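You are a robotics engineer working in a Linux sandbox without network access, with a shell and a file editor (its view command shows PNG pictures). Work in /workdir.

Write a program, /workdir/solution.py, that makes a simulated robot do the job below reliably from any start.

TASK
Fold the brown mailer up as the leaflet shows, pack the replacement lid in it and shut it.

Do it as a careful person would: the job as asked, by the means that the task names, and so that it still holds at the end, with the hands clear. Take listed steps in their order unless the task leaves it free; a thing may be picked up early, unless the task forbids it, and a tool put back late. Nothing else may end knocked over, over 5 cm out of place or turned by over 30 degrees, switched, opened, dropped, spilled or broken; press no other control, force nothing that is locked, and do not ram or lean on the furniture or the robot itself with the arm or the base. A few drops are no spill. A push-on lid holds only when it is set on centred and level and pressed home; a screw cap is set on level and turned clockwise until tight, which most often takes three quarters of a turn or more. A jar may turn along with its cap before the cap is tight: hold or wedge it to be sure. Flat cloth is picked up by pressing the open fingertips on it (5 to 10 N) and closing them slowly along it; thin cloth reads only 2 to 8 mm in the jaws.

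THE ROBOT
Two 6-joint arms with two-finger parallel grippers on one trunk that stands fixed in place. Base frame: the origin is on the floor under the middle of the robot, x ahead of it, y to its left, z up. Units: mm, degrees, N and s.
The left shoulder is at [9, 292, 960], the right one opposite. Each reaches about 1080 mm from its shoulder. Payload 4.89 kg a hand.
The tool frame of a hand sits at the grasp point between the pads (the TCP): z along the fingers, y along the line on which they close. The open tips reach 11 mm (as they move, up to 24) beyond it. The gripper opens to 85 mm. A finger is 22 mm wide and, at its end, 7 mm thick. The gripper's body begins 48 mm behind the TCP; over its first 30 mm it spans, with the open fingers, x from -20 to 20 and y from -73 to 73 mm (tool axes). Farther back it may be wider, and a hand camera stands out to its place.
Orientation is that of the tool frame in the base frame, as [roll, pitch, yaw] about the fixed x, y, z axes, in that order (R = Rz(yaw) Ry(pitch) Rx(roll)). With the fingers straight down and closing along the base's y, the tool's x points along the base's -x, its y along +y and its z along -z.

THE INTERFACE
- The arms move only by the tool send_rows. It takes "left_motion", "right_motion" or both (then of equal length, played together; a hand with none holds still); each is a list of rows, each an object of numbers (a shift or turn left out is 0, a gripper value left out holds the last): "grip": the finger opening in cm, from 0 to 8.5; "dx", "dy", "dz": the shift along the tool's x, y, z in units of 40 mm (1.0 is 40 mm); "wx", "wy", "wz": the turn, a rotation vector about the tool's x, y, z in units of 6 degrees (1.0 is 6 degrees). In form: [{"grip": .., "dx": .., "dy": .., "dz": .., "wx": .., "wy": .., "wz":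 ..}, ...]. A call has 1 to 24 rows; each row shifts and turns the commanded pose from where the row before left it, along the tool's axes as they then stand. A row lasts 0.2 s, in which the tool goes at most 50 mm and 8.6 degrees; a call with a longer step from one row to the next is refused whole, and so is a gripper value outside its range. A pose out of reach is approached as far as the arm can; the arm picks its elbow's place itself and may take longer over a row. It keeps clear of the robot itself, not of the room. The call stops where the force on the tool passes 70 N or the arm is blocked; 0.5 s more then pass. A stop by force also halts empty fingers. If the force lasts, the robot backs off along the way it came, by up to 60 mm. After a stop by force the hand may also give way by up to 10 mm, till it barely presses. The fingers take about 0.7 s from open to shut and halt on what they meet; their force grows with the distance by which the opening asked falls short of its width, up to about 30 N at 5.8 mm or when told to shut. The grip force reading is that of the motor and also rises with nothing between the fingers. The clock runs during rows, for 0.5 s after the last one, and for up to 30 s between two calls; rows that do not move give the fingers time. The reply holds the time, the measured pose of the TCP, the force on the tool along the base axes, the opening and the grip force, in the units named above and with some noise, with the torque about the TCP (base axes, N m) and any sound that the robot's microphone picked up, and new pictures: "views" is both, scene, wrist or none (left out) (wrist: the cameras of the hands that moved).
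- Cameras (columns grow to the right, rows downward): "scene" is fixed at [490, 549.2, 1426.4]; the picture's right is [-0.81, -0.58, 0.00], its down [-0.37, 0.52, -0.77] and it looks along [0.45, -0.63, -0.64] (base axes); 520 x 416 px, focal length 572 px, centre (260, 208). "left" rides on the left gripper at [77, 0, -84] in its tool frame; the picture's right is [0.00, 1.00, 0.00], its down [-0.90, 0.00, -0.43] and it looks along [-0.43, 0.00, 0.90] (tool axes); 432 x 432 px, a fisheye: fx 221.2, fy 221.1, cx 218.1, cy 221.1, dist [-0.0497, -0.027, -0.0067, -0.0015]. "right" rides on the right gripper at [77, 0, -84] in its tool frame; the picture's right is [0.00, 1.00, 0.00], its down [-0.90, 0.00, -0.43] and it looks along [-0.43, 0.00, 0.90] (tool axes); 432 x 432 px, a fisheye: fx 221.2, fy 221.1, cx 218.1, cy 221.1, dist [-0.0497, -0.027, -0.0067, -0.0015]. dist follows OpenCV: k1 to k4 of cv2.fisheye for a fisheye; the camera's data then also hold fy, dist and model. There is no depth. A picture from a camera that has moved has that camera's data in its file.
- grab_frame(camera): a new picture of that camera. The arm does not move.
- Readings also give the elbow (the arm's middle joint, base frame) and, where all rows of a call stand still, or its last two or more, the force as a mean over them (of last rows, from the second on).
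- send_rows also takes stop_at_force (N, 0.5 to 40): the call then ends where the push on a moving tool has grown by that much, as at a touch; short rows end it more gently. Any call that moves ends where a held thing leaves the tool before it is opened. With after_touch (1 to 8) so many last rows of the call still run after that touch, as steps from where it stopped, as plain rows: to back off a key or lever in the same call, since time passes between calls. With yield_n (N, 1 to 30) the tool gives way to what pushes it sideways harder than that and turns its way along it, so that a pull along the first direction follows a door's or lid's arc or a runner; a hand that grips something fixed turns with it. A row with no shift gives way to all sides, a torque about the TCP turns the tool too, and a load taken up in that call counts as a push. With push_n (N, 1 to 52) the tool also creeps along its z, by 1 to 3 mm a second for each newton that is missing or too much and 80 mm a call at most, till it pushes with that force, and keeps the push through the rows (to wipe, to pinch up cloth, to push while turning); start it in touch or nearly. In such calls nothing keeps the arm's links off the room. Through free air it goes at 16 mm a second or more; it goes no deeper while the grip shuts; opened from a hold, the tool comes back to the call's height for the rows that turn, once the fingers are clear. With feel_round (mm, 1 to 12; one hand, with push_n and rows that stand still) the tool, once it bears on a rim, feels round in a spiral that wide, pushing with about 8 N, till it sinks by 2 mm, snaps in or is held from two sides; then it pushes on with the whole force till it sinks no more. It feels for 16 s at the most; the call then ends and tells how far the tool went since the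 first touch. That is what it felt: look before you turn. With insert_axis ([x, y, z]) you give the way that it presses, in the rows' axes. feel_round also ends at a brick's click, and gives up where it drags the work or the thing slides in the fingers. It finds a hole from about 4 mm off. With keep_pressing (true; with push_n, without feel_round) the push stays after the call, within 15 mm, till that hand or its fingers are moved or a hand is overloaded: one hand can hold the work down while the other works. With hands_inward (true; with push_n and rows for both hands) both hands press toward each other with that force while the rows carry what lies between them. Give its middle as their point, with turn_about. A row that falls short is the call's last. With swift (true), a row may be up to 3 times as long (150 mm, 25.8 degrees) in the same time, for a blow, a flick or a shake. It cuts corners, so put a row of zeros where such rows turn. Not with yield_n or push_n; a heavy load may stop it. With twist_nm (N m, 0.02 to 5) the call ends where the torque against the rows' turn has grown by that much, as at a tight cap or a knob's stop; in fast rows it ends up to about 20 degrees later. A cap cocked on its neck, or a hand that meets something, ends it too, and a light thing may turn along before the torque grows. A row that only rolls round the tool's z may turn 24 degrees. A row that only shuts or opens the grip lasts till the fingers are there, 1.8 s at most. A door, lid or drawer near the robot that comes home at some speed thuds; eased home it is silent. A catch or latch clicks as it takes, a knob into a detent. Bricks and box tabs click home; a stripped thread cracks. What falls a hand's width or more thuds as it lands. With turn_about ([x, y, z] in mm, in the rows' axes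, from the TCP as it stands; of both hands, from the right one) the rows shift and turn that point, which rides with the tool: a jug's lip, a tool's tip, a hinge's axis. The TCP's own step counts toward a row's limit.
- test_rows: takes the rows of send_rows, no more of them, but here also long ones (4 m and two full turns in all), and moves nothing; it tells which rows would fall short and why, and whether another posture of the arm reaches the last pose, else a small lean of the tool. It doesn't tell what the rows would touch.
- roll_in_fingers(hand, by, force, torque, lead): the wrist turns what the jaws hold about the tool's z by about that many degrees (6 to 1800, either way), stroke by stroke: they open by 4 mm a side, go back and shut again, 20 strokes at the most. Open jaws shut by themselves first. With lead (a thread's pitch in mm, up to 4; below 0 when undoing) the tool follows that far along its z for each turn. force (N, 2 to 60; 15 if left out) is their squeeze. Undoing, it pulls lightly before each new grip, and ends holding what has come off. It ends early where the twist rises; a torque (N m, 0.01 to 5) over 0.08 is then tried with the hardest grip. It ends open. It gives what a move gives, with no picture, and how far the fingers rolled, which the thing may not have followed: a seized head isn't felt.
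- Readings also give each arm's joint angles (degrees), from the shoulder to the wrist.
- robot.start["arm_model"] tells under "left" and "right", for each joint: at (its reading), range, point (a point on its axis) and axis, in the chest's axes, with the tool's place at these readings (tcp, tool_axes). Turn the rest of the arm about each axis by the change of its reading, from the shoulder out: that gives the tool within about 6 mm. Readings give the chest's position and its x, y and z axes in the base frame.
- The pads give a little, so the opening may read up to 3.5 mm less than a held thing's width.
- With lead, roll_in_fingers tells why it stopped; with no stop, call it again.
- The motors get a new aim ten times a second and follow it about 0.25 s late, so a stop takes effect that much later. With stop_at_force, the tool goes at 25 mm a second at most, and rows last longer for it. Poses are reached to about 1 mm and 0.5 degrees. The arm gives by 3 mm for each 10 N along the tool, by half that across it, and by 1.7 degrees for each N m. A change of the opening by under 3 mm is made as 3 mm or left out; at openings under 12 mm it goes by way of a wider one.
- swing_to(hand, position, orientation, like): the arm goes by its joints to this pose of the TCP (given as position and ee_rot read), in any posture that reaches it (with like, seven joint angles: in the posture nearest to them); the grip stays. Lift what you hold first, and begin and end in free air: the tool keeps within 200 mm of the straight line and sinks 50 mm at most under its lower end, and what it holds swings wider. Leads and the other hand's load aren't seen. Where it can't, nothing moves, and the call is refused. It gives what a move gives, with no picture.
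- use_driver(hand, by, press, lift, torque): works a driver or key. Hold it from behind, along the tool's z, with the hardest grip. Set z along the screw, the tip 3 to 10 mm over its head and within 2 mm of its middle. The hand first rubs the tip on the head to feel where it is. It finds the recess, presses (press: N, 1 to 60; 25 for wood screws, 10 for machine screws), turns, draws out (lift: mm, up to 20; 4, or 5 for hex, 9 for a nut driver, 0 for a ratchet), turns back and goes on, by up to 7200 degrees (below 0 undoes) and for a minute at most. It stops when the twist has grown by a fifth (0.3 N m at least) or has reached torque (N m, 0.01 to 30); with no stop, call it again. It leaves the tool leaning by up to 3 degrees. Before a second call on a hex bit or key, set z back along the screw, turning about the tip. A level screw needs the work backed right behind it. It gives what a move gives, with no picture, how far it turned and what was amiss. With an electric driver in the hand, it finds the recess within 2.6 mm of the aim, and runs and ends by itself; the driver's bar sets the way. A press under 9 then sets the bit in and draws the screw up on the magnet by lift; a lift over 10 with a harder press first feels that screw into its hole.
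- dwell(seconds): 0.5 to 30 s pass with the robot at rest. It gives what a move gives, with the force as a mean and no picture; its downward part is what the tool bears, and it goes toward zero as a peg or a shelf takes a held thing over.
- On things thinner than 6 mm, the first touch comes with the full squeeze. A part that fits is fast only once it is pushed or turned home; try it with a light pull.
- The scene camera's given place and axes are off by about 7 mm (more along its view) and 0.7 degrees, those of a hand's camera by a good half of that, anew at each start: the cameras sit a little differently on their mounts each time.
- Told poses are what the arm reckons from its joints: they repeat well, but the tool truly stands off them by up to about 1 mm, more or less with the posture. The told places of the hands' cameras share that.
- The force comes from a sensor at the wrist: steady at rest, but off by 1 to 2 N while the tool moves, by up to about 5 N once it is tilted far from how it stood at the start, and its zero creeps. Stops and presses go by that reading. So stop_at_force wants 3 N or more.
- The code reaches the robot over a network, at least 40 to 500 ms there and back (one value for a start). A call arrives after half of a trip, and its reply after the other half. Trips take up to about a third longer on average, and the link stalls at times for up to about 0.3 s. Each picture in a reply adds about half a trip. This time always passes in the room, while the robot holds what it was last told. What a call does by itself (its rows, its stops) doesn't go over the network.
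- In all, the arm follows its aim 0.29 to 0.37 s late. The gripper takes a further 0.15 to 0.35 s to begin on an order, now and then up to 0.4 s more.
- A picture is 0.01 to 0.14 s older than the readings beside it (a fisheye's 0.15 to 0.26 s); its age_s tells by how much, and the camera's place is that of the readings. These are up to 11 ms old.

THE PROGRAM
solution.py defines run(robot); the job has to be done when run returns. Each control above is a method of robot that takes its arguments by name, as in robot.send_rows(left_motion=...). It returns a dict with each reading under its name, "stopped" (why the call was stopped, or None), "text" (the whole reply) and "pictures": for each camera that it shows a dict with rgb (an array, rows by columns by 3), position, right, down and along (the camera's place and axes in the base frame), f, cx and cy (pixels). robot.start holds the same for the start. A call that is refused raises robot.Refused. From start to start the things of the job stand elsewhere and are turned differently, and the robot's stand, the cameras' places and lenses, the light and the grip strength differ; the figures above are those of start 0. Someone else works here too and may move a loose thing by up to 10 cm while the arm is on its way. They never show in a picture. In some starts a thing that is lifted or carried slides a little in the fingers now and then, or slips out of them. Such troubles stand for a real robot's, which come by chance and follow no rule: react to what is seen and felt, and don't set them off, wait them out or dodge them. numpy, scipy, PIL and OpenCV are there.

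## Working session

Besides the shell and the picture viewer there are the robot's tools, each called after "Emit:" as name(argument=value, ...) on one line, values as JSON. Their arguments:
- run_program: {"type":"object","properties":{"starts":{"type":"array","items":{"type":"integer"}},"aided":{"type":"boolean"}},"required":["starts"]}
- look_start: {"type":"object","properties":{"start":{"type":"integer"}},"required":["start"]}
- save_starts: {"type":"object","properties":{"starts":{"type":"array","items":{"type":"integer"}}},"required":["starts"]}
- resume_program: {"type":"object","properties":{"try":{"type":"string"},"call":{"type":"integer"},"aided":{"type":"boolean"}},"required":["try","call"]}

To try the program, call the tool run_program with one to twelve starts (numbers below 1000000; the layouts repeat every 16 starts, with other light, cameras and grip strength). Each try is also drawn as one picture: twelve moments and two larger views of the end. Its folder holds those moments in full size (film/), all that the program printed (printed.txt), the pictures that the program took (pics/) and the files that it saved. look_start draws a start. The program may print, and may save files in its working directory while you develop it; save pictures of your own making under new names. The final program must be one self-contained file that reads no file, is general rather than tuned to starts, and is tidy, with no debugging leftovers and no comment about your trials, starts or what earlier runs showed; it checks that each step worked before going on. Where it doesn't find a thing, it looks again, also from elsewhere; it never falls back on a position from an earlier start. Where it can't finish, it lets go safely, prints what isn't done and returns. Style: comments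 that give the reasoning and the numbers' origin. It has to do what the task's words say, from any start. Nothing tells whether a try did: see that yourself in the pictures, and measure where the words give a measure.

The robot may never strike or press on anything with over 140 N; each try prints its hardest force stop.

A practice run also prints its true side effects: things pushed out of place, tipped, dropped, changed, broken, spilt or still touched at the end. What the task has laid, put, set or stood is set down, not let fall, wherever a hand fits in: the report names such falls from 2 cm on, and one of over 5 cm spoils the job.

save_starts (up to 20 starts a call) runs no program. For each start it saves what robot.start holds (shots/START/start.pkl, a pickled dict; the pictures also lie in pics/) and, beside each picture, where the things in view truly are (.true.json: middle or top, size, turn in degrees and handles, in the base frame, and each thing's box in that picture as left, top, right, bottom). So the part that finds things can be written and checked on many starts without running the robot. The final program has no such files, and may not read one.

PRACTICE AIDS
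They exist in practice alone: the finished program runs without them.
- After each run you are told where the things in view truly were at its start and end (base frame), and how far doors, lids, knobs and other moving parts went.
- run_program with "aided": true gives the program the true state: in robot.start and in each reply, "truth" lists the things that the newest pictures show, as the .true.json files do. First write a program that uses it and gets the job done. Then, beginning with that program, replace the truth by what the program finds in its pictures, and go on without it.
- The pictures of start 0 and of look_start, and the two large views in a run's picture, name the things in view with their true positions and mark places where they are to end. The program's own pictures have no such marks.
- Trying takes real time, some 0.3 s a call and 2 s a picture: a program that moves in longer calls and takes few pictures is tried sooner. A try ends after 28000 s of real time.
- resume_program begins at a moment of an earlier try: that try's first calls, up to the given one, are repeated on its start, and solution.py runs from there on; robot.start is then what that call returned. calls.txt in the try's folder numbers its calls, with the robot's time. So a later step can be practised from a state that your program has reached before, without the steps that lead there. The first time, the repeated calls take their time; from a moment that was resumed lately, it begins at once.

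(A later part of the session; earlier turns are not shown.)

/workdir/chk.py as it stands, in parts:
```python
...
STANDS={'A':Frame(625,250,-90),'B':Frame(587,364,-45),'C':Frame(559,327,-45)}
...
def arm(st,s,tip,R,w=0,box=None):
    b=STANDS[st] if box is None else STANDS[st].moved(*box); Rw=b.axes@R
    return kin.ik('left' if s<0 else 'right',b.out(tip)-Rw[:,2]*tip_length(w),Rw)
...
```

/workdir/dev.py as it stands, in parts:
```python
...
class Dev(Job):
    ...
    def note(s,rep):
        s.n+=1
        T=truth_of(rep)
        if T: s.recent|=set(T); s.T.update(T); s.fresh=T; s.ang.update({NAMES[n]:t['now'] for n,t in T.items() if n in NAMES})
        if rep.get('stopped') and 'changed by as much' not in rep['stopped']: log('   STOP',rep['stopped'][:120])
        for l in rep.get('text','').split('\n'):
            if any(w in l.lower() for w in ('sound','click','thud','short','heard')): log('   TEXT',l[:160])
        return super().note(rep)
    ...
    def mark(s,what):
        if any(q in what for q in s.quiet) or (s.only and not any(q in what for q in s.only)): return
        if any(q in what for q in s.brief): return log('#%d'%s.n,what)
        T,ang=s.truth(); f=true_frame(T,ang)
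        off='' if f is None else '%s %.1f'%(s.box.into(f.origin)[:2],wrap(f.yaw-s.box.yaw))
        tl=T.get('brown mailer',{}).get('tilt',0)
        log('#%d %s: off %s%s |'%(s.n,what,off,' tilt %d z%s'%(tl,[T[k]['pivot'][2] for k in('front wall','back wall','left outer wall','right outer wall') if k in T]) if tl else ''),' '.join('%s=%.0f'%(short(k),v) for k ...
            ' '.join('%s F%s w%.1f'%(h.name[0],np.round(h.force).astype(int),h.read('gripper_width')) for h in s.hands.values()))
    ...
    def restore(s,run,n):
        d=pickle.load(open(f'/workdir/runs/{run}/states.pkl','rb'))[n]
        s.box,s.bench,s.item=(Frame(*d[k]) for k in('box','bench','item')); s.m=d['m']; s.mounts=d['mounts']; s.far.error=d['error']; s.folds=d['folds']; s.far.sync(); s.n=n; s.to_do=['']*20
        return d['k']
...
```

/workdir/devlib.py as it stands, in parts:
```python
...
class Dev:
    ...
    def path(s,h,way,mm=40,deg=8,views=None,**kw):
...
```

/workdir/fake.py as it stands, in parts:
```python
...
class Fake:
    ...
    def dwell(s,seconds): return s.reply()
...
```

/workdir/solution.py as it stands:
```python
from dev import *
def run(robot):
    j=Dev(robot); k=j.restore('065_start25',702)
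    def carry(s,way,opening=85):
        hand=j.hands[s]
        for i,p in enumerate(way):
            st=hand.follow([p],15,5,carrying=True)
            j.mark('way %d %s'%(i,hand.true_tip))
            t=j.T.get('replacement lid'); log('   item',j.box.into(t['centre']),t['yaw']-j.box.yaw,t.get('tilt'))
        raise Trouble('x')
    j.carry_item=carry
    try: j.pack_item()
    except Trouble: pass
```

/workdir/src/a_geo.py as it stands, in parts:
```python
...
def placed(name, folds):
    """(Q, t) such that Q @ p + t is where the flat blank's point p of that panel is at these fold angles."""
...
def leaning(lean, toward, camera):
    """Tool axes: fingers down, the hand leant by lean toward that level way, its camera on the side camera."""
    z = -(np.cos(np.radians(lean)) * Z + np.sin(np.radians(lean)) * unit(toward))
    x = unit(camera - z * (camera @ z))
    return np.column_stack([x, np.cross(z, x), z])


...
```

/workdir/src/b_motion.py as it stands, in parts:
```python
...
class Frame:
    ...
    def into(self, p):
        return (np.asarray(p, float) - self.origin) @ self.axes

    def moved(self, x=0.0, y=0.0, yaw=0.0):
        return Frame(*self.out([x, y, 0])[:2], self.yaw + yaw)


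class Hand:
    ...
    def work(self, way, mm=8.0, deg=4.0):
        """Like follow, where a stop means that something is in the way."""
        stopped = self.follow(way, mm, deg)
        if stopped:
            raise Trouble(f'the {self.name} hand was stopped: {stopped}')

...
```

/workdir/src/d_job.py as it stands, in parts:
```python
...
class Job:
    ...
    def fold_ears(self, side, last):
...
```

Emit:
resume_program(try="065_start25", call=702, aided=true)

```text
start 25: the program crashed; ended at 1342 s after 0 calls; force stops 0; side effects: none; picture: runs/066_start25/film.png
truly, at the start (base frame, mm): brown mailer middle [456.0, 560.0, 741.0], turned -55.0 degrees; replacement lid middle [681.0, 388.0, 756.0], turned -156.0 degrees; brown mailer inside top [459.0, 562.0, 743.0], turned -55.0 degrees; brown mailer back wall middle [526.0, 609.0, 741.0], turned to -0.0 degrees (shut 90.0, open 0.0); brown mailer lid middle [595.0, 657.0, 741.0], turned to -0.0 degrees (shut 90.0, open 0.0); brown mailer left back ear middle [459.0, 702.0, 741.0], turned to 0.0 degrees (shut 90.0, open 0.0); brown mailer right back ear middle [590.0, 514.0, 741.0], turned to 0.0 degrees (shut 90.0, open 0.0); brown mailer left lid wing middle [537.0, 742.0, 741.0], turned to 0.0 degrees (shut 90.0, open 0.0); brown mailer left outer wall middle [386.0, 661.0, 741.0], turned to -0.0 degrees (shut 90.0, open 0.0); brown mailer right lid wing middle [655.0, 573.0, 741.0], turned to 0.0 degrees (shut 90.0, open 0.0); brown mailer right outer wall middle [526.0, 460.0, 741.0], turned to -0.0 degrees (shut 90.0, open 0.0); brown mailer front wall middle [386.0, 511.0, 741.0], turned to 0.0 degrees (shut 90.0, open 0.0); brown mailer left wall top middle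 [367.0, 687.0, 741.0], turned to 0.0 degrees (shut 90.0, open 0.0); brown mailer tuck flap middle [661.0, 703.0, 741.0], turned to -0.0 degrees (shut 90.0, open 0.0); brown mailer right wall top middle [544.0, 433.0, 741.0], turned to 0.0 degrees (shut 90.0, open 0.0); brown mailer left front ear middle [321.0, 606.0, 741.0], turned to -0.0 degrees (shut 90.0, open 0.0)
truly, at the end (base frame, mm): brown mailer middle [583.0, 352.0, 741.0], turned -46.0 degrees; replacement lid middle [916.0, 375.0, 756.0], turned -156.0 degrees; brown mailer inside top [585.0, 355.0, 743.0], turned -46.0 degrees; brown mailer left lid wing middle [556.0, 437.0, 857.0], turned to 96.5 degrees (shut 90.0, open 0.0); brown mailer tuck flap middle [615.0, 383.0, 925.0], turned to 53.8 degrees (shut 90.0, open 0.0); brown mailer lid middle [626.0, 394.0, 854.0], turned to -5.3 degrees (shut 90.0, open 0.0); brown mailer left wall top middle [520.0, 418.0, 799.0], turned to 92.8 degrees (shut 90.0, open 0.0); brown mailer left back ear middle [543.0, 439.0, 769.0], turned to 89.5 degrees (shut 90.0, open 0.0); brown mailer left outer wall middle [518.0, 420.0, 771.0], turned to 89.5 degrees (shut 90.0, open 0.0); brown mailer left inner wall middle [523.0, 415.0, 771.0], turned to 86.5 degrees (shut 90.0, open 0.0); brown mailer left front ear middle [497.0, 396.0, 769.0], turned to 89.5 degrees (shut 90.0, open 0.0); brown mailer back wall middle [623.0, 391.0, 771.0], turned to 90.9 degrees (shut 90.0, open 0.0); brown mailer right lid wing middle [667.0, 320.0, 857.0], turned to 91.4 degrees (shut 90.0, open 0.0); brown mailer front wall middle [542.0, 313.0, 770.0], turned to 89.6 degrees (shut 90.0, open 0.0); brown mailer right wall top middle [645.0, 287.0, 800.0], turned to 88.4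 degrees (shut 90.0, open 0.0); brown mailer right back ear middle [667.0, 309.0, 769.0], turned to 89.5 degrees (shut 90.0, open 0.0)
truly, parts that move: brown mailer back wall turns from 90 (shut) to 0 (open) degrees: -0 at the start, -0 to 150.1 on the way, 90.9 at the end; brown mailer lid turns from 90 (shut) to 0 (open) degrees: -0 at the start, -61.7 to 10.7 on the way, -5.3 at the end; brown mailer left back ear turns from 90 (shut) to 0 (open) degrees: 0 at the start, -41.5 to 155.4 on the way, 89.5 at the end; brown mailer right back ear turns from 90 (shut) to 0 (open) degrees: 0 at the start, -41.5 to 151.7 on the way, 89.5 at the end; brown mailer left lid wing turns from 90 (shut) to 0 (open) degrees: 0 at the start, 0 to 161.9 on the way, 96.5 at the end; brown mailer left outer wall turns from 90 (shut) to 0 (open) degrees: -0 at the start, -0 to 90.4 on the way, 89.5 at the end; brown mailer right lid wing turns from 90 (shut) to 0 (open) degrees: 0 at the start, 0 to 157.4 on the way, 91.4 at the end; brown mailer right outer wall turns from 90 (shut) to 0 (open) degrees: -0 at the start, -0 to 90.4 on the way, 89.5 at the end
Traceback (most recent call last):
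  File "solution.py", line 1, in <module>
    from dev import *
ModuleNotFoundError: No module named 'dev'
```

```bash
cd /workdir && sed -i '1i import sys; sys.path.insert(0,"/workdir")' solution.py && head -3 solution.py
```

```text
import sys; sys.path.insert(0,"/workdir")
from dev import *
def run(robot):
```

Emit:
resume_program(try="065_start25", call=702, aided=true)

```text
start 25: the program ran to its end; ended at 1386 s after 46 calls; force stops 0; side effects: post lid is still touched; post box right roll is still touched; post lid does not stay where it was left; picture: runs/067_start25/film.png
truly, at the start (base frame, mm): brown mailer middle [456.0, 560.0, 741.0], turned -55.0 degrees; replacement lid middle [681.0, 388.0, 756.0], turned -156.0 degrees; brown mailer inside top [459.0, 562.0, 743.0], turned -55.0 degrees; brown mailer back wall middle [526.0, 609.0, 741.0], turned to -0.0 degrees (shut 90.0, open 0.0); brown mailer lid middle [595.0, 657.0, 741.0], turned to -0.0 degrees (shut 90.0, open 0.0); brown mailer left back ear middle [459.0, 702.0, 741.0], turned to 0.0 degrees (shut 90.0, open 0.0); brown mailer right back ear middle [590.0, 514.0, 741.0], turned to 0.0 degrees (shut 90.0, open 0.0); brown mailer left lid wing middle [537.0, 742.0, 741.0], turned to 0.0 degrees (shut 90.0, open 0.0); brown mailer left outer wall middle [386.0, 661.0, 741.0], turned to -0.0 degrees (shut 90.0, open 0.0); brown mailer right lid wing middle [655.0, 573.0, 741.0], turned to 0.0 degrees (shut 90.0, open 0.0); brown mailer right outer wall middle [526.0, 460.0, 741.0], turned to -0.0 degrees (shut 90.0, open 0.0); brown mailer front wall middle [386.0, 511.0, 741.0], turned to 0.0 degrees (shut 90.0, open 0.0); brown mailer left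 wall top middle [367.0, 687.0, 741.0], turned to 0.0 degrees (shut 90.0, open 0.0); brown mailer tuck flap middle [661.0, 703.0, 741.0], turned to -0.0 degrees (shut 90.0, open 0.0); brown mailer right wall top middle [544.0, 433.0, 741.0], turned to 0.0 degrees (shut 90.0, open 0.0); brown mailer left front ear middle [321.0, 606.0, 741.0], turned to -0.0 degrees (shut 90.0, open 0.0)
truly, at the end (base frame, mm): brown mailer middle [543.0, 375.0, 756.0], turned -42.0 degrees; replacement lid middle [594.0, 344.0, 805.0], turned -157.0 degrees; brown mailer inside top [546.0, 378.0, 757.0], turned -42.0 degrees; brown mailer right wall top middle [616.0, 309.0, 799.0], turned to 95.7 degrees (shut 90.0, open 0.0); brown mailer right inner wall middle [610.0, 314.0, 771.0], turned to 84.7 degrees (shut 90.0, open 0.0); brown mailer right outer wall middle [615.0, 310.0, 770.0], turned to 89.5 degrees (shut 90.0, open 0.0); brown mailer right lid wing middle [645.0, 340.0, 858.0], turned to 91.4 degrees (shut 90.0, open 0.0); brown mailer back wall middle [584.0, 413.0, 785.0], turned to 90.6 degrees (shut 90.0, open 0.0); brown mailer front wall middle [508.0, 330.0, 784.0], turned to 89.7 degrees (shut 90.0, open 0.0); brown mailer lid middle [599.0, 410.0, 867.0], turned to -8.9 degrees (shut 90.0, open 0.0); brown mailer left wall top middle [484.0, 429.0, 827.0], turned to 92.8 degrees (shut 90.0, open 0.0); brown mailer left inner wall middle [483.0, 429.0, 798.0], turned to 86.5 degrees (shut 90.0, open 0.0); brown mailer left lid wing middle [527.0, 447.0, 883.0], turned to 96.3 degrees (shut 90.0, open 0.0); brown mailer left outer wall middle [478.0, 434.0, 799.0], turned to 89.5 degrees (shut 90.0, open 0.0)
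truly, parts that move: brown mailer back wall turns from 90 (shut) to 0 (open) degrees: -0 at the start, -0 to 90.9 on the way, 90.6 at the end; brown mailer lid turns from 90 (shut) to 0 (open) degrees: -0 at the start, -8.9 to 1.4 on the way, -8.9 at the end; brown mailer left back ear turns from 90 (shut) to 0 (open) degrees: 0 at the start, 0 to 89.5 on the way, 89.5 at the end; brown mailer right back ear turns from 90 (shut) to 0 (open) degrees: 0 at the start, 0 to 0 on the way, 0 at the end; brown mailer left lid wing turns from 90 (shut) to 0 (open) degrees: 0 at the start, 0 to 96.5 on the way, 96.3 at the end; brown mailer left outer wall turns from 90 (shut) to 0 (open) degrees: -0 at the start, -0 to 89.5 on the way, 89.5 at the end; brown mailer right lid wing turns from 90 (shut) to 0 (open) degrees: 0 at the start, 0 to 91.8 on the way, 91.4 at the end; brown mailer right outer wall turns from 90 (shut) to 0 (open) degrees: -0 at the start, -0 to 89.5 on the way, 89.5 at the end
```

```bash
cd /workdir && ./lastlog | cut -c1-260
```

```text
/workdir/runs/067_start25/
#705 item 1.33
   find_item off [ -0.    0.6 -64. ] at [214.1 280. ]
#709 item close 1.75
#712 item close 1.72
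   measure_item True off [-3.7  2.2 -4. ]
#716 item gripped 58.8
#720 way 0 [212.  252.9  18.7]: off [-2.7 -1.9] 0.1 | Li=86 Lo=90 Lt=93 Lw=96 Ri=91 Ro=90 Rt=88 Rw=91 back=91 flap=54 front=90 lid=-5 | l F[0 1 0] w58.8 r F[0 1 0] w40.4
   item [214.  252.1  32. ] -110.691308231269 0
#724 way 1 [212.  252.9  18.9]: off [-2.7 -1.9] 0.1 | Li=86 Lo=90 Lt=93 Lw=96 Ri=91 Ro=90 Rt=88 Rw=91 back=91 flap=54 front=90 lid=-5 | l F[ 0  1 -1] w58.8 r F[0 1 0] w40.4
   item [214.  252.1  32. ] -110.691308231269 0
#728 way 2 [164.  -39.9  18.5]: off [-10.  -52.7] -9.0 tilt 10 z[737.0, 756.0, 749.0, 744.0] | Lbe=90 Li=86 Lo=90 Lt=93 Lw=96 Ri=91 Ro=90 Rt=88 Rw=91 back=91 flap=70 front=90 | l F[0 1 0] w58.8 r F[0 
   item [166.2 -39.7  32. ] -110.691308231269 0
#732 way 3 [164.3 -43.2  77.8]: off [-10.1 -44.6] -9.0 | Lbe=90 Li=86 Lo=90 Lt=93 Lw=96 Ri=91 Ro=90 Rt=88 Rw=91 back=91 flap=67 front=90 lid=-7 | l F[ 0  1 -1] w58.8 r F[0 0 0] w40.4
   item [166.3 -43.9  91. ] -110.691308231269 0
#736 way 4 [  0.3 -43.9  77.9]: off [-52.3 -24.3] -0.6 | Lbe=90 Li=86 Lo=90 Lt=93 Lw=96 Ri=91 Ro=90 Rt=88 Rw=92 back=91 flap=67 front=90 lid=-8 | l F[1 1 0] w58.8 r F[0 0 0] w40.4
   item [  3.  -44.1  91. ] -110.691308231269 0
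#740 way 5 [-0.5 -8.2 76.3]: off [-52.3 -22.2] -0.6 tilt 3 z[747.0, 741.0, 744.0, 744.0] | Li=86 Lo=90 Lt=93 Lw=96 Ri=91 Ro=90 Rt=88 Rw=92 back=91 flap=65 front=90 lid=-8 | l F[ 0  1 -1] w58.8 r F[0 1
   item [ 2.2 -8.8 89. ] -110.691308231269 0
#744 way 6 [ 1.1 -0.9 56.4]: off [-47.2 -15.8] 4.2 tilt 1 z[742.0, 742.0, 743.0, 741.0] | Lfe=90 Li=86 Lo=90 Lt=93 Lw=96 Ri=90 Ro=90 Rt=90 Rw=92 back=91 flap=65 front=90 lid=-9 | l F[-1 -1  7] w58.8 r
   item [ 3.4 -1.7 69. ] -110.691308231269 1
#748 way 7 [10.   0.5 51.4]: off [-42.  -14.8] 3.8 tilt 9 z[756.0, 756.0, 770.0, 741.0] | Lfe=90 Li=86 Lo=90 Lt=93 Lw=96 Ri=85 Ro=90 Rt=96 Rw=91 back=91 front=90 lid=-9 | l F[ 4 -6 66] w58.8 r F[0 0 0
   item [10.4 -0.1 65. ] -110.691308231269 6
```

```bash
cd /workdir && cat chk.py fake.py t2.py kin.py
```

```text
# offline checks: reach, arm-arm, gripper vs panels
import kin
from dev import *
STANDS={'A':Frame(625,250,-90),'B':Frame(587,364,-45),'C':Frame(559,327,-45)}
def boxpts(x0,x1,y0,y1,b0,b1,st=4):
    g=np.array(np.meshgrid(steps(x0,x1,st),steps(y0,y1,st),steps(b0,b1,st))).reshape(3,-1).T
    m=(g[:,0]==x0)|(g[:,0]==x1)|(g[:,1]==y0)|(g[:,1]==y1)|(g[:,2]==b0)|(g[:,2]==b1)
    return g[m]*[1,1,-1]
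def cloud(w):
    """gripper surface points in tool axes from the tips; dict part->points"""
    t=tip_length(w); out={}
    f=[]
    for b in np.arange(0,39,1.5):
        th=np.interp(b,[0,5,8,38],[6.5,7,13,13])
        for sy in(-1,1):
            for x in np.linspace(-11,11,9):
                for y in np.linspace(0,th,5): f.append([x,sy*(w/2+y),-b])
    out['fing']=np.array(f); f=[]
    for b in np.arange(39,t+100,3):
        hw=np.interp(b,[38,48,t+68,t+80,t+100],[w/2+13,w/2+30,65+w/10,65,43])
        for sy in(-1,1):
            for x in np.linspace(-19.5,19.5,7)*min(1,.6+(b-39)/30):
                for y in np.linspace(w/2 if b<t+52 else 0,hw,9): f.append([x,sy*y,-b])
    out['link']=np.array(f)
    a=np.radians(np.arange(0,360,10)); out['body']=np.array([[40*np.cos(q),42*np.sin(q),-b] for q in a for b in np.arange(t+80,t+200,6)])
    out['box']=boxpts(-58,-30,-17,17,t+85,t+130,6); out['cam']=boxpts(40,100,-15,15,t+80,t+115,6)
    return out
def gaps(tip,R,w,folds,skip=()):
    res=[]
    for part,P in cloud(w).items():
        W=tip+P@R.T
        for n,p in PANELS.items():
            if n in skip: continue
            Q,t=placed(n,folds); L=(W-t)@Q
            d=depth_in(p[3],L[:,:2]); dz=np.abs(L[:,2]-1.5)-1.5
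            g=np.where((d>0)&(dz<0),-np.minimum(d,3),np.hypot(np.maximum(-d,0),np.maximum(dz,0))).min()
            res.append((g,part,short(n)))
    return sorted(res)
def arm(st,s,tip,R,w=0,box=None):
    b=STANDS[st] if box is None else STANDS[st].moved(*box); Rw=b.axes@R
    return kin.ik('left' if s<0 else 'right',b.out(tip)-Rw[:,2]*tip_length(w),Rw)
def wallB(A):
    return min(WALL[0]-max(a@unit([1,-1,0]),b@unit([1,-1,0]))-r for a,b,r,n in A['caps'])
WALL=[516]
def show(tag,s,tip,R,w=0,folds=None,other=None,skip=(),box=None):
    o='%-14s %s '%(tag,np.round(tip).astype(int))
    for st in 'AB':
        A=arm(st,s,tip,R,w,box)
        if A is None or 'caps' not in A: o+='| %s FAR %s '%(st,A and round(A['L'])); continue
        o+='| %s%s L%d q7 %d low %d'%(st,'' if A['ok'] else '!',A['L'],A['q7'],kin.low(A)[0])
        if st=='B' and s>0: o+=' wall %d'%wallB(A)
        if other is not None:
            Bq=arm(st,-s,*other,box=box)
            if Bq and 'caps' in Bq: c=kin.clear(A,Bq); o+=' cl %d %s/%s'%c
        o+=' '
    if folds is not None: o+='| '+' '.join('%s-%s %.0f'%(p,n,g) for g,p,n in gaps(tip,R,w,folds,skip)[:3])
    print(o)
def az(a,s=1): return vec(s*np.cos(np.radians(a)),np.sin(np.radians(a)),0)
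from scipy.spatial import cKDTree
import functools
cloud=functools.lru_cache(None)(cloud)
def allpts(tip,R,w): return tip+np.vstack(list(cloud(w).values()))[::2]@R.T
def armclear(A,B):
    hand=('link','fing','cam','w3')
    return min((kin.segd(a,b,c,d)-r-q,n,m) for a,b,r,n in A['caps'] for c,d,q,m in B['caps'] if not(n in hand[:3] and m in hand) and not (m in hand[:3] and n in hand))
def score(s,tip,R,w,folds,other,skip=(),tree=None,stands='AB',box=None):
    """dict of margins (mm-like)"""
    m={}
    for st in stands:
        A=arm(st,s,tip,R,w,box)
        if A is None or 'caps' not in A: return {'reach'+st:-99}
        m['far'+st]=(810-A['L'])/2; m['near'+st]=(A['L']-155)/2; m['q7'+st]=(165-abs(A['q7'])); m['low'+st]=kin.low(A)[0]
        if st=='B': m['wall']=wallB(A)/2
        if other is not None:
            Bq=arm(st,-s,*other,box=box); c=armclear(A,Bq); m['arms%s %s/%s'%(st,c[1],c[2])]=c[0]/2
    if other is not None:
        tree=tree or cKDTree(allpts(*other)); m['hands']=tree.query(allpts(tip,R,w),distance_upper_bound=120)[0].min()/2
    if folds is not None:
        for g,p,n in gaps(tip,R,w,folds):
            if n in skip and p=='fing': continue
            m[p+'-'+n]=g*1.5; break
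    return m
def worst(m,n=3): return ' '.join('%s=%.0f'%(k,v) for k,v in sorted(m.items(),key=lambda kv:kv[1])[:n])
# kinematic dry run: reports the worst margins between marks
from chk import *
import pickle
def panelpts(k,folds):
    o=np.array(PANELS[k][3],float); P=np.vstack([o+t*(np.roll(o,-1,0)-o) for t in(0,.25,.5,.75)]); Q,t=placed(k,folds)
    return np.column_stack([P,np.full(len(P),1.5)])@Q.T+t
class Fake:
    def __init__(s,k):
        s.start=pickle.load(open('shots/%d/start.pkl'%k,'rb')); s.job=None; s.M={}; s.k=0
        s.P={h:[np.array(s.start[h+'_position'],float),Rotation.from_euler('xyz',s.start[h+'_ee_rot'],degrees=True).as_matrix(),85.] for h in('left','right')}
        s.q7={}
    def reply(s,stopped=None):
        r={'stopped':stopped,'text':''}
        for h,(p,R,w) in s.P.items():
            r[h+'_position']=p.copy(); r[h+'_ee_rot']=Rotation.from_matrix(R).as_euler('xyz',degrees=True); r[h+'_gripper_width']=max(w,9 if p[2]<820 else 3); r[h+'_ft_force']=[0,0,0]
        return r
    def grab_frame(s,camera): return s.reply()
    def dwell(s,seconds): return s.reply()
    def note(s,k,v,h):
        j=s.job; p,R,w=s.P[h]
        if v<s.M.get(k,(1e9,))[0]: s.M[k]=(v,np.round(j.box.into(p+R[:,2]*tip_length(w))).astype(int))
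    def check(s,h):
        j=s.job; p,R,w=s.P[h]; A=kin.ik(h,p,R); o='left' if h=='right' else 'right'; n=h[0]+':'
        if A is None or 'caps' not in A: return s.note(n+'reach',-99 if A is None else 816-A['L'],h)
        s.note(n+'far',816-A['L']+15,h); s.note(n+'near',A['L']-140,h); s.note(n+'q7',175-abs(A['q7'])+15,h)
        if j.bench.yaw>-60: s.note(n+'wall',wallB(A),h)
        for a,b,r,nm in A['caps']:
            if nm not in('fing','link','cam'):
                for q in(a,b,(a+b)/2):
                    q=j.bench.into(q); s.note(n+'table',np.hypot(max(0,-35-q[1]),q[2])-r,h)
        if s.panels and j.folds:
            PP=j.box.out(np.vstack([panelpts(k,j.folds) for k in PANELS]))
            for a,b,r,nm in A['caps']:
                if nm not in('fing','link','cam','w3'):
                    u=b-a; k=np.clip((PP-a)@u/(u@u),0,1)[:,None]
                    s.note(n+nm+'/card',np.linalg.norm(PP-a-k*u,axis=1).min()-r,h)
        B=kin.ik(o,*s.P[o][:2])
        if B and 'caps' in B: c=armclear(A,B); s.note(n+'arms %s.%s'%c[1:],c[0],h)
        tip=j.box.into(p+R[:,2]*tip_length(w)); Rb=j.box.axes.T@R
        po,Ro,wo=s.P[o]
        if np.linalg.norm(po-p)<300:
            s.note(n+'hands',cKDTree(allpts(po+Ro[:,2]*tip_length(wo),Ro,round(wo))).query(allpts(p+R[:,2]*tip_length(w),R,round(w))[::3],distance_upper_bound=100)[0].min(),h)
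        if tip[2]<280 and s.panels:
            for g,part,nm in gaps(tip,Rb,round(w),j.folds)[:6]:
                s.note(n+part+'-'+nm,g*3,h)
    panels=True
    def send_rows(s,left_motion=None,right_motion=None,**o):
        for h,rows in(('left',left_motion),('right',right_motion)):
            if not rows: continue
            if 'stop_at_force' in o: rows=rows[:max(1,len(rows)//2)]
            for i,r in enumerate(rows):
                p,R,w=s.P[h]; d=np.array([r.get(k,0) for k in('dx','dy','dz')])*40
                s.P[h]=[p+R@d,R@Rotation.from_rotvec(np.radians([6*r.get(k,0) for k in('wx','wy','wz')])).as_matrix(),r.get('grip',w/10)*10]
                if np.linalg.norm(d)>12 or i%3==0 or i==len(rows)-1: s.check(h)
        return {**s.reply('touch' if 'stop_at_force' in o else None),'text':'heard: click, click'}
class Dry(Job):
    limit=25
    def __init__(s,st,folds={}):
        r=Fake(0 if st=='A' else 3); super().__init__(r); r.job=s; s.box=s.bench=STANDS[st]; s.folds=dict(folds); s.st=st; WALL[0]=555 if st=="B" else 548
        r.panels=False; s.rest(1); s.rest(-1); r.M={}; r.panels=True
    def mark(s,what):
        M=s.robot.M; s.robot.M={}
        print(s.st,what,'::',' '.join('%s=%.0f%s'%(k,v/(3 if '-' in k else 1),str(p).replace('  ',' ')) for k,(v,p) in sorted(M.items(),key=lambda kv:kv[1][0])[:7] if v<s.limit))
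    def find_box(s,*a): s.look_at_box(); s.rest(s.m)
    def view(s,c): return None
    def find_item(s,*a): pass

def dry_all(st,only=None,panels=False):
    j=Dry(st); j.robot.panels=panels; j.mark=lambda w:None
    for h in j.hands.values(): h.bear=lambda *a:True
    for k,(what,step,how,aims) in enumerate(j.plan()):
        if k!=11 and (only is None or k in only):
            step(*how); Dry.mark(j,f'{k} {what[:16]}')
        if k==10 and only is not None and 10 not in only: j.box=j.box.moved(0,36)
        j.folds.update({n:a[0] for n,a in aims.items()})
    return j
from fake import *
import fake
dx=float(sys.argv[1]); STANDS['C']=STANDS['C'].moved(dx)
j=dry_all('C'); j.look_at_box(); j.look(j.m, vec(j.m * 40, 160, 235), vec(j.m * 40, 90, 0), j.m * X); j.rest(j.m); Dry.mark(j,'look')
import numpy as np
from devlib import *
SG={'left':1,'right':-1}
def ik(h,p,R):
    """points of the arm for the start branch; returns dict or None"""
    s=SG[h]; B=np.array([60,420*s,960.]); z=R[:,2]; W=p-242*z
    d=W-B; r=np.hypot(d[0],d[1])
    if r<140: return None
    az=np.arctan2(d[1],d[0])+s*np.arcsin(134/r)
    f=np.array([np.cos(az),np.sin(az),0]); lat=np.array([-f[1],f[0],0]); inb=-s*lat
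    a5=np.cross(z,lat); n=np.linalg.norm(a5)
    if n<0.2: return None
    a5/=n            # wrist-2 axis, pointing from wrist 1 to wrist 2
    W2=W-100*a5; W1=W2-127*inb
    q=W1-B; x=q@f; y=q[2]; L=np.hypot(x,y)
    if L>816.5 or L<40: return dict(ok=False,L=L)
    flex=np.arccos(np.clip((L*L-425**2-392.2**2)/(2*425*392.2),-1,1))
    el=np.arctan2(y,x)+np.arctan2(392.2*np.sin(flex),425+392.2*np.cos(flex))
    E=B+425*(np.cos(el)*f+np.array([0,0,np.sin(el)]))
    q2=90-np.degrees(el); q7=np.degrees(np.arctan2(R[:,1]@a5,-(R[:,0]@a5)))*-s
    caps=[(B+138*inb,E+138*inb,58,'upper'),(E+150*inb,E-40*inb,58,'elbow'),(E+7*inb,W1,45,'fore'),(W1-20*inb,W2,45,'w1'),(W2-20*a5,W,45,'w2'),(W-20*z,p-100*z,42,'w3'),
      (p-68*z+45*R[:,1],p-68*z-45*R[:,1],25,'link'),(p-60*z,p+10*z,15,'fing'),(p-97*z,p-97*z+80*R[:,0],22,'cam')]
    return dict(ok=np.degrees(flex)<=164 and -95<=q2<=112,L=L,flex=np.degrees(flex),q1=-s*np.degrees(az),q2=q2,q7=q7,caps=caps,E=E+138*inb,W=W,W1=W1)
def segd(a,b,c,d):
    t=np.linspace(0,1,13)[:,None]; P=a+(b-a)*t; u=d-c
    k=np.clip((P-c)@u/(u@u),0,1)[:,None]
    return np.linalg.norm(P-c-k*u,axis=1).min()
def clear(A,B):
    return min((segd(a,b,c,d)-r-q,n,m) for a,b,r,n in A['caps'] for c,d,q,m in B['caps'])
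def low(A): return min((min(a[2],b[2])-r-740,n) for a,b,r,n in A['caps'] if n not in('fing',))
if __name__=='__main__':
    import pickle
    for k in (0,3,5):
        s=pickle.load(open('shots/%d/start.pkl'%k,'rb'))
        for h in SG:
            a=ik(h,np.array(s[h+'_position']),rpy(s[h+'_ee_rot']))
            print(h,s[h+'_joint angles'],s[h+'_elbow'],'|',np.array([a['q1'],a['q2'],a['flex'],a['q7']]),a['E'])
```

```bash
cd /workdir && cat > t3.py <<'EOF'
from fake import *
folds={'back':90,'front':90,'lid':-5,'flap':54}
for s in(1,-1): folds.update({('outer',s):90,('top',s):93,('inner',s):86,('wing',s):95,('front ear',s):90,('back ear',s):90})
def dense(k):
    o=np.array(PANELS[k][3],float); P=np.vstack([o+t*(np.roll(o,-1,0)-o) for t in np.arange(0,1,.1)]); Q,t=placed(k,folds)
    return np.column_stack([P,np.full(len(P),1.5)])@Q.T+t
PP=np.vstack([dense(k) for k in PANELS])
def clr(st,s,tip,R):
    A=arm(st,s,tip,R,60,(0,36,0))
    if A is None or 'caps' not in A: return -99,'reach'
    P=STANDS[st].moved(0,36).out(PP); o=[]
    for a,b,r,nm in A['caps']:
        if nm not in('fing','link'):
            u=b-a; k=np.clip((P-a)@u/(u@u),0,1)[:,None]; o.append((np.linalg.norm(P-a-k*u,axis=1).min()-r,nm))
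    return min(o)
if __name__=='__main__':
  for st,s in (('C',-1),('B',-1),('A',1),('A',-1)):
    print(st,s,'base',STANDS[st].moved(0,36).into([60,-420*s,740]))
    for lean in (0,17):
      for z in (18,45):
        R=leaning(lean,-Y,-Y); print(' lean',lean,'z',z)
        for y in (250,200,150,100,50,0,-40):
            print('   y',y,' '.join('%4.0f %-4s'%clr(st,s,vec(x,y,z),R) for x in ((-260,-215,-165,165,215,260) if s<0 else (165,215,260))))
EOF
python3 t3.py
```

```text
C -1 base [-418.6 -323.1    0. ]
 lean 0 z 18
   y 250  177 w2    148 cam   113 cam    95 w2    108 w2     98 fore
   y 200  164 cam   122 cam    78 cam    65 w2     81 w2    106 w2  
   y 150  154 w3    110 cam    60 cam    41 w2     60 w2     88 w2  
   y 100  138 w3     94 w3     47 w3     35 w1     50 w1     71 w1  
   y 50  135 w3     90 w3     41 w3     30 w1     37 w1     54 w1  
   y 0  141 w3     96 w3     47 w3     30 w1     31 w1     42 w1  
   y -40  141 w3    102 w3     60 w3     31 w1     31 w1     38 w1  
 lean 0 z 45
   y 250  183 cam   146 cam   111 cam   111 cam   128 w2    113 fore
   y 200  163 cam   121 cam    76 cam    76 cam   101 w2    124 w2  
   y 150  154 w3    110 cam    60 cam    60 cam    82 w2    107 w2  
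   y 100  138 w3     94 w3     47 w3     47 w3     73 w1     92 w1  
   y 50  136 w3     91 w3     41 w3     41 w3     62 w1     77 w1  
   y 0  142 w3     97 w3     48 w3     48 w3     58 w1     67 w1  
   y -40  149 w3    107 w3     62 w3     58 w1     58 w1     64 w1  
 lean 17 z 18
   y 250  148 w2    115 w2     78 w2     21 w2     45 w2     76 w2  
   y 200  150 w2    112 cam    65 cam     0 w2     29 w2     60 w1  
   y 150  138 w3     95 w3     47 w3     -1 w1     16 w1     40 w1  
   y 100  135 w3     90 w3     40 w3     -1 w1      4 w1     23 w1  
   y 50  139 w3     95 w3     46 w3      0 w1      1 w1     13 w1  
   y 0  139 w3     99 w3     57 w3     16 w1     13 w1     23 w1  
   y -40  140 w3    100 w3     61 w3     41 w1     36 w1     44 w1  
 lean 17 z 45
   y 250  157 w2    125 w2     90 w2     42 w2     63 w2     91 w2  
   y 200  157 cam   113 cam    64 cam    25 w2     49 w2     79 w1  
   y 150  140 w3     97 w3     51 w3     26 w1     39 w1     60 w1  
   y 100  135 w3     90 w3     40 w3     26 w1     30 w1     46 w1  
   y 50  140 w3     95 w3     45 w3     27 w1     28 w1     38 w1  
   y 0  147 w3    104 w3     59 w3     39 w1     36 w1     45 w1  
   y -40  152 w3    115 w3     81 w3     58 w1     55 w1     62 w1  
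B -1 base [-412.2 -369.     0. ]
 lean 0 z 18
   y 250  175 w2    147 w2    113 cam    94 w2     98 fore   59 fore
   y 200  164 cam   122 cam    78 cam    63 w2     81 w2     88 fore
   y 150  154 w3    110 cam    60 cam    41 w2     61 w2     87 fore
   y 100  138 w3     94 w3     47 w3     34 w1     48 w1     68 w1  
   y 50  135 w3     90 w3     41 w3     30 w1     35 w1     51 w1  
   y 0  141 w3     96 w3     47 w3     30 w1     30 w1     39 w1  
   y -40  141 w3    102 w3     60 w3     34 w1     32 w1     37 w1  
 lean 0 z 45
   y 250  183 cam   146 cam   111 cam   111 cam   114 fore   72 fore
   y 200  163 cam   121 cam    76 cam    76 cam   101 w2    106 fore
   y 150  154 w3    110 cam    60 cam    60 cam    83 w2    106 fore
   y 100  138 w3     94 w3     47 w3     47 w3     72 w1     90 w1  
   y 50  136 w3     91 w3     41 w3     41 w3     61 w1     74 w1  
   y 0  142 w3     97 w3     48 w3     48 w3     57 w1     64 w1  
   y -40  149 w3    107 w3     62 w3     60 w1     58 w1     63 w1  
 lean 17 z 18
   y 250  146 w2    113 w2     75 w2     20 w2     45 w2     66 fore
   y 200  148 w2    112 cam    65 cam     1 w2     32 w2     57 fore
   y 150  138 w3     95 w3     47 w3     -2 w1     13 w1     36 w1  
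   y 100  135 w3     90 w3     40 w3     -2 w1      1 w1     19 w1  
   y 50  139 w3     95 w3     46 w3      0 w1     -0 w1     10 w1  
   y 0  139 w3     99 w3     57 w3     23 w1     18 w1     25 w1  
   y -40  140 w3    100 w3     61 w3     49 w1     43 w1     48 w1  
 lean 17 z 45
   y 250  155 w2    122 w2     87 w2     41 w2     63 w2     85 fore
   y 200  156 w2    113 cam    64 cam    26 w2     50 w2     76 fore
   y 150  140 w3     97 w3     51 w3     25 w1     36 w1     56 w1  
   y 100  135 w3     90 w3     40 w3     25 w1     28 w1     42 w1  
   y 50  140 w3     95 w3     45 w3     27 w1     27 w1     35 w1  
   y 0  147 w3    104 w3     59 w3     43 w1     40 w1     46 w1  
   y -40  152 w3    115 w3     81 w3     65 w1     60 w1     65 w1  
A 1 base [ 670. -601.    0.]
 lean 0 z 18
   y 250  -99 reach  -99 reach  -99 reach
   y 200  -99 reach  122 cam   164 cam 
   y 150   60 cam   110 cam   154 w3  
   y 100   47 w3     94 w3    138 w3  
   y 50   41 w3     90 w3    135 w3  
   y 0   47 w3     96 w3    141 w3  
   y -40   60 w3    102 w3    141 w3  
 lean 0 z 45
   y 250  -99 reach  -99 reach  -99 reach
   y 200  -99 reach  121 cam   163 cam 
   y 150   60 cam   110 cam   154 w3  
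   y 100   47 w3     94 w3    138 w3  
   y 50   41 w3     91 w3    136 w3  
   y 0   48 w3     97 w3    142 w3  
   y -40   62 w3    107 w3    149 w3  
 lean 17 z 18
   y 250  -99 reach  132 cam   169 cam 
   y 200   65 cam   112 cam   154 cam 
   y 150   47 w3     95 w3    138 w3  
   y 100   40 w3     90 w3    135 w3  
   y 50   46 w3     95 w3    139 w3  
   y 0   57 w3     99 w3    139 w3  
   y -40   61 w3    100 w3    140 w3  
 lean 17 z 45
   y 250  -99 reach  131 cam   171 cam 
   y 200   64 cam   113 cam   157 cam 
   y 150   51 w3     97 w3    140 w3  
   y 100   40 w3     90 w3    135 w3  
   y 50   45 w3     95 w3    140 w3  
   y 0   59 w3    104 w3    147 w3  
   y -40   81 w3    115 w3    152 w3  
A -1 base [-170. -601.    0.]
 lean 0 z 18
   y 250  149 w2    122 w2     97 w2     45 fore  -99 reach  -99 reach
   y 200  134 w2    103 w2     73 w2     60 fore   56 fore   48 fore
   y 150  127 w2     95 w2     60 cam    43 w1     51 fore   55 fore
   y 100  132 w2     94 w3     47 w3     30 w1     33 w1     42 w1  
   y 50  135 w3     90 w3     41 w3     36 w1     33 w1     35 w1  
   y 0  141 w3     96 w3     47 w3     47 w3     55 w1     52 w1  
   y -40  141 w3    102 w3     60 w3     60 w3     81 w1     77 w1  
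 lean 0 z 45
   y 250  166 w2    140 w2    111 cam    64 fore  -99 reach  -99 reach
   y 200  149 w2    120 w2     76 cam    76 cam    78 fore   68 fore
   y 150  141 w2    110 cam    60 cam    60 cam    74 fore   78 fore
   y 100  138 w3     94 w3     47 w3     47 w3     60 w1     66 w1  
   y 50  136 w3     91 w3     41 w3     41 w3     59 w1     61 w1  
   y 0  142 w3     97 w3     48 w3     48 w3     76 w1     75 w1  
   y -40  149 w3    107 w3     62 w3     62 w3     99 w1     95 w1  
 lean 17 z 18
   y 250  113 w2     76 w2     38 w2     24 fore   24 fore   23 fore
   y 200  111 w2     76 w2     39 w2     -2 w1      9 w1     19 fore
   y 150  124 w2     90 w2     47 w3     -9 w1     -9 w1      1 w1  
   y 100  135 w3     90 w3     40 w3     18 w1      9 w1     10 w1  
   y 50  139 w3     95 w3     46 w3     46 w3     48 w1     44 w1  
   y 0  139 w3     99 w3     57 w3     57 w3     90 w1     84 w1  
   y -40  140 w3    100 w3     61 w3     61 w3    100 w3    117 w1  
 lean 17 z 45
   y 250  122 w2     88 w2     54 w2     46 fore   46 fore   45 fore
   y 200  120 w2     87 w2     53 w2     23 w1     32 w1     42 fore
   y 150  132 w2     97 w3     51 w3     18 w1     18 w1     26 w1  
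   y 100  135 w3     90 w3     40 w3     36 w1     30 w1     31 w1  
   y 50  140 w3     95 w3     45 w3     45 w3     62 w1     58 w1  
   y 0  147 w3    104 w3     59 w3     59 w3    100 w1     94 w1  
   y -40  152 w3    115 w3     81 w3     81 w3    115 w3    125 w1  
```

```bash
cd /workdir && cat runs/065_start26/log.txt | cut -c1-260; cat vis.py; cat t1.py
```

```text
   TEXT left hand out of reach, approached as far as the arm can: row 1 (row 1: joint 3 at its end (1 is at the shoulder); short by 3.0 mm and 1.0 degrees)
#20 survey 1.36 0.87 [ 1.4 -1.6 -0.1 -0.1 -0.2 -0.1]
#27 item 1.64
   find_item off [ 14.3  -3.  -11. ] at [576.6  77.5]
#27 push from [336.6 105.8  22.8]
#48 push from [277.   67.4  22.6]
#65 push from [165.   43.8   4.9]
#79 push from [19.2 11.3  6.1]
#90 push from [0.8 9.3 2.9]
#103 push from [-0.1 -0.7  1.2]
#134 survey far 0.79 [-1.8  1.6  0. ] [-3.1 -6.3 13.2 -0.1 -0.1  0.1]
#138 READY bench [627.7 246.3 740. ] -89.8708624371619
#229 DONE 0 raising the ba | m 0.91 0.89 0.51 0.48 | err [-1.4  2.4  0.2] | bench [-0.7 -1.9  1.7] | back=88(87) lid=-10(-10) flap=4(4) Lbe=-17(-20) Rbe=-20(-20)
#269 DONE 1 raising the fr | m 0.94 0.90 0.74 0.74 | err [-1.1  2.   0.1] | bench [-0.9 -1.4  2.1] | front=90(89) Lfe=-20(-21) Rfe=-21(-21)
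#315 DONE 2 folding the fi | m 0.85 0.81 0.81 0.77 | err [-1.4  1.7  0.2] | bench [-34.3 -14.6  -7.8] | Rfe=89(91) Rbe=87(38) front=82(81) back=87(88)
#385 DONE 3 folding the ot | m 0.95 0.92 0.88 0.85 | err [-1.2  1.8  0.1] | bench [-35.6 -15.   -8.2] | Lfe=86(86) Lbe=95(91) front=90(90) back=88(88)
#423 DONE 4 raising a side | m 0.94 0.91 0.91 0.90 | err [-1.2  1.9  0.2] | bench [-36.7 -13.9  -8.9] | Lo=49(48)
#463 trouble the box is not seen as it should be: off [ 1.3 -1.3] 0.6 | Lbe=91 Lfe=84 Lo=48 back=63 flap=4 front=88 lid=-8 | l F[0 0 0] w0.0 r F[ 1  0 -1] w0.0
TROUBLE the box is not seen as it should be
#480 trouble: off [ 1.3 -1.3] 0.6 | Lbe=91 Lfe=84 Lo=48 back=63 flap=4 front=88 lid=-8 | l F[0 1 0] w0.0 r F[1 0 0] w0.0
from dev import *
import json,time
def truth(st):
    T={}
    for f in glob.glob(f'shots/{st}/pics/*.true.json'):
        t=json.load(open(f)); t=t['things'] if isinstance(t,dict) else t
        T.update({x['name']:x for x in t})
    return T
def rel(true,f): return np.append(true.into(f.origin)[:2],wrap(f.yaw-true.yaw))
def both(n,v): return {(n,1):v,(n,-1):v}
STAGES={'raise_back []':{'back':88,'lid':-9,'flap':3,**both('back ear',-22)},'raise_front []':{'front':88,**both('front ear',-22)},
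 'fold_ears [1, False]':{('front ear',1):88,('back ear',1):90,'back':78,'front':82},'fold_ears [-1, True]':{('front ear',-1):88,('back ear',-1):90,'back':89,'front':89},
 'raise_side [-1]':{('outer',-1):46},'raise_side [1]':{('outer',1):46},'roll_side [1, False]':{('outer',1):90,('top',1):95,('inner',1):85},'roll_side [-1, True]':{('outer',-1):90,('top',-1):95,('inner',-1):85},
 'fold_wing [1]':{('wing',1):95},'fold_wing [-1]':{('wing',-1):95},'fold_flap []':{'flap':54,'lid':-5},'pack_item []':{},'lower_lid []':{'lid':45,'flap':66},'tuck_flap []':{'lid':91,'flap':88}}
def draw(f,views,k=2):
    out=[]
    for v,(rim,normal,edge) in zip(views,f.debug[0]):
        im=cv2.resize(v.rgb.astype(np.uint8),None,fx=k,fy=k,interpolation=cv2.INTER_CUBIC)
        uv=v.pixels(f.box.out(folded(rim,f.folds)),f.mount-v.mount)
        for p,e in zip(uv,edge):
            ok=np.isfinite(e[0])
            cv2.circle(im,tuple(np.int32(np.round((p+.5)*k-.5))),1,(0,0,255) if ok else (255,0,0),-1)
        out.append(im[20*k:280*k,40*k:400*k])
    return out
from vis import *
import fake
L=pickle.load(open('my/benches.pkl','rb'))
rng=np.random.default_rng(int(sys.argv[1]))
class P(Job):
    def rest(s,h): pass
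    def push_blank(s,h,edge,skew,length):
        st=slide(edge,skew+rng.normal(0,4),max(length-1.5+rng.normal(0,.7),.01)); s.true=s.true.moved(*st); s.seq.append('%s%d'%('LxR'[h+1],length))
        s.gap=min(s.gap,gap_to_blank(vec(*s.true.origin[:2],s.true.yaw),s.item0.origin[:2])); s.deep=max(s.deep,s.bench.into(s.true.out(np.c_[RIM,0*RIM[:,0]]))[:,1].max())
    def find_flat_blank(s): s.box=s.true.moved(*rng.normal(0,[.5,.5,.15]))
for st in range(16):
    j=P(fake.Fake(st)); T=truth(st); m=T['brown mailer']; j.true=j.box=Frame(*m['centre'][:2],m['yaw']); j.choose_bench(Frame(*L[st]).moved(0,-35))
    it=T.get('replacement lid',dict(centre=(840,288),yaw=-167)); j.item0=Frame(*it['centre'][:2],it['yaw']).moved(7); j.item=j.item0.moved(*rng.normal(0,8,2))
    pose=vec(*j.bench.into(j.box.origin)[:2],wrap(j.box.yaw-j.bench.yaw))
    gaps=gap_to_blank(np.outer(steps(0,1,.1),pose),j.bench.into(j.item.origin)[:2]); park=not(gaps.min()>95 or j.reach(-1,j.item.origin)>900)
    r0=j.reach(-1,j.item.origin)
    if park: j.item=j.item0=j.bench.moved(215,280)
    j.seq=[]; j.gap=999; j.deep=d0=j.bench.into(j.true.out(np.c_[RIM,0*RIM[:,0]]))[:,1].max()
    try: j.place_blank(); r='ok'
    except Trouble: r='FAIL %s'%rel(j.bench,j.true)
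    print(st,pose,'gap0 %d'%gaps[-1],'reach %d'%r0,'park' if park else '',r,' '.join(j.seq),'gap %d deep %d/%d'%(j.gap,j.deep,d0))
```

```bash
cd /workdir && cat > solution.py <<'EOF'
import sys; sys.path.insert(0,"/workdir")
from dev import *
def run(robot):
    j=Dev(robot); k=j.restore('065_start26',269)
    def sweep(s,name,way,back_to):
        h=j.hands[s]; j.mark(name+' start %s'%j.hands[-s].true_tip)
        for i in range(0,len(way),6):
            h.work(way[i:i+6]); j.mark('%s %d %s %s'%(name,i,h.true_tip,j.hands[-s].true_tip))
        j.note(robot.dwell(seconds=9)); h.work(way[:back_to:-1],15)
    j.sweep=sweep
    j.fold_ears(1,False)
EOF
```

```text
(no output)
```

Emit:
resume_program(try="065_start26", call=269, aided=true)

```text
start 26: the program ran to its end; ended at 715 s after 84 calls; force stops 0; side effects: none; picture: runs/068_start26/film.png
truly, at the start (base frame, mm): brown mailer middle [732.0, -92.0, 741.0], turned -67.0 degrees; replacement lid middle [686.0, -339.0, 756.0], turned 31.0 degrees; brown mailer inside top [735.0, -91.0, 743.0], turned -67.0 degrees; brown mailer right front ear middle [699.0, -231.0, 741.0], turned to -0.0 degrees (shut 90.0, open 0.0); brown mailer left inner wall middle [659.0, 80.0, 741.0], turned to 0.0 degrees (shut 90.0, open 0.0); brown mailer left front ear middle [610.0, -19.0, 741.0], turned to -0.0 degrees (shut 90.0, open 0.0); brown mailer left wall top middle [672.0, 51.0, 741.0], turned to 0.0 degrees (shut 90.0, open 0.0); brown mailer left outer wall middle [684.0, 21.0, 741.0], turned to -0.0 degrees (shut 90.0, open 0.0); brown mailer right inner wall middle [804.0, -264.0, 741.0], turned to 0.0 degrees (shut 90.0, open 0.0); brown mailer right wall top middle [792.0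, -235.0, 741.0], turned to 0.0 degrees (shut 90.0, open 0.0); brown mailer right outer wall middle [779.0, -205.0, 741.0], turned to -0.0 degrees (shut 90.0, open 0.0); brown mailer front wall middle [653.0, -125.0, 741.0], turned to 0.0 degrees (shut 90.0, open 0.0); brown mailer left back ear middle [765.0, 46.0, 741.0], turned to 0.0 degrees (shut 90.0, open 0.0); brown mailer right back ear middle [854.0, -165.0, 741.0], turned to 0.0 degrees (shut 90.0, open 0.0); brown mailer left lid wing middle [849.0, 69.0, 741.0], turned to 0.0 degrees (shut 90.0, open 0.0); brown mailer back wall middle [811.0, -59.0, 741.0], turned to -0.0 degrees (shut 90.0, open 0.0)
truly, at the end (base frame, mm): brown mailer middle [614.0, 273.0, 741.0], turned -94.0 degrees; replacement lid middle [686.0, -339.0, 756.0], turned 31.0 degrees; brown mailer inside top [618.0, 273.0, 743.0], turned -94.0 degrees; brown mailer left lid wing middle [694.0, 371.0, 854.0], turned to 0.0 degrees (shut 90.0, open 0.0); brown mailer left front ear middle [552.0, 391.0, 767.0], turned to -20.5 degrees (shut 90.0, open 0.0); brown mailer left inner wall middle [627.0, 459.0, 742.0], turned to -0.0 degrees (shut 90.0, open 0.0); brown mailer left wall top middle [625.0, 427.0, 742.0], turned to -0.0 degrees (shut 90.0, open 0.0); brown mailer left outer wall middle [623.0, 395.0, 742.0], turned to 0.6 degrees (shut 90.0, open 0.0); brown mailer tuck flap middle [704.0, 267.0, 931.0], turned to 4.1 degrees (shut 90.0, open 0.0); brown mailer lid middle [686.0, 268.0, 853.0], turned to -10.6 degrees (shut 90.0, open 0.0); brown mailer front wall middle [552.0, 277.0, 770.0], turned to 79.9 degrees (shut 90.0, open 0.0); brown mailer back wall middle [672.0, 269.0, 771.0], turned to 86.8 degrees (shut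 90.0, open 0.0)
truly, parts that move: brown mailer right front ear turns from 90 (shut) to 0 (open) degrees: -0 at the start, -41 to 155.7 on the way, 92.4 at the end; brown mailer left inner wall turns from 90 (shut) to 0 (open) degrees: 0 at the start, 0 to 0 on the way, -0 at the end; brown mailer left front ear turns from 90 (shut) to 0 (open) degrees: -0 at the start, -41 to -0 on the way, -20.5 at the end; brown mailer left wall top turns from 90 (shut) to 0 (open) degrees: 0 at the start, 0 to 0 on the way, -0 at the end; brown mailer left outer wall turns from 90 (shut) to 0 (open) degrees: -0 at the start, -0 to 2.9 on the way, 0.6 at the end; brown mailer right inner wall turns from 90 (shut) to 0 (open) degrees: 0 at the start, 0 to 2.3 on the way, 1.1 at the end; brown mailer right wall top turns from 90 (shut) to 0 (open) degrees: 0 at the start, -0.1 to 2.8 on the way, 1.1 at the end; brown mailer right outer wall turns from 90 (shut) to 0 (open) degrees: -0 at the start, -8 to 0.1 on the way, 0 at the end
```

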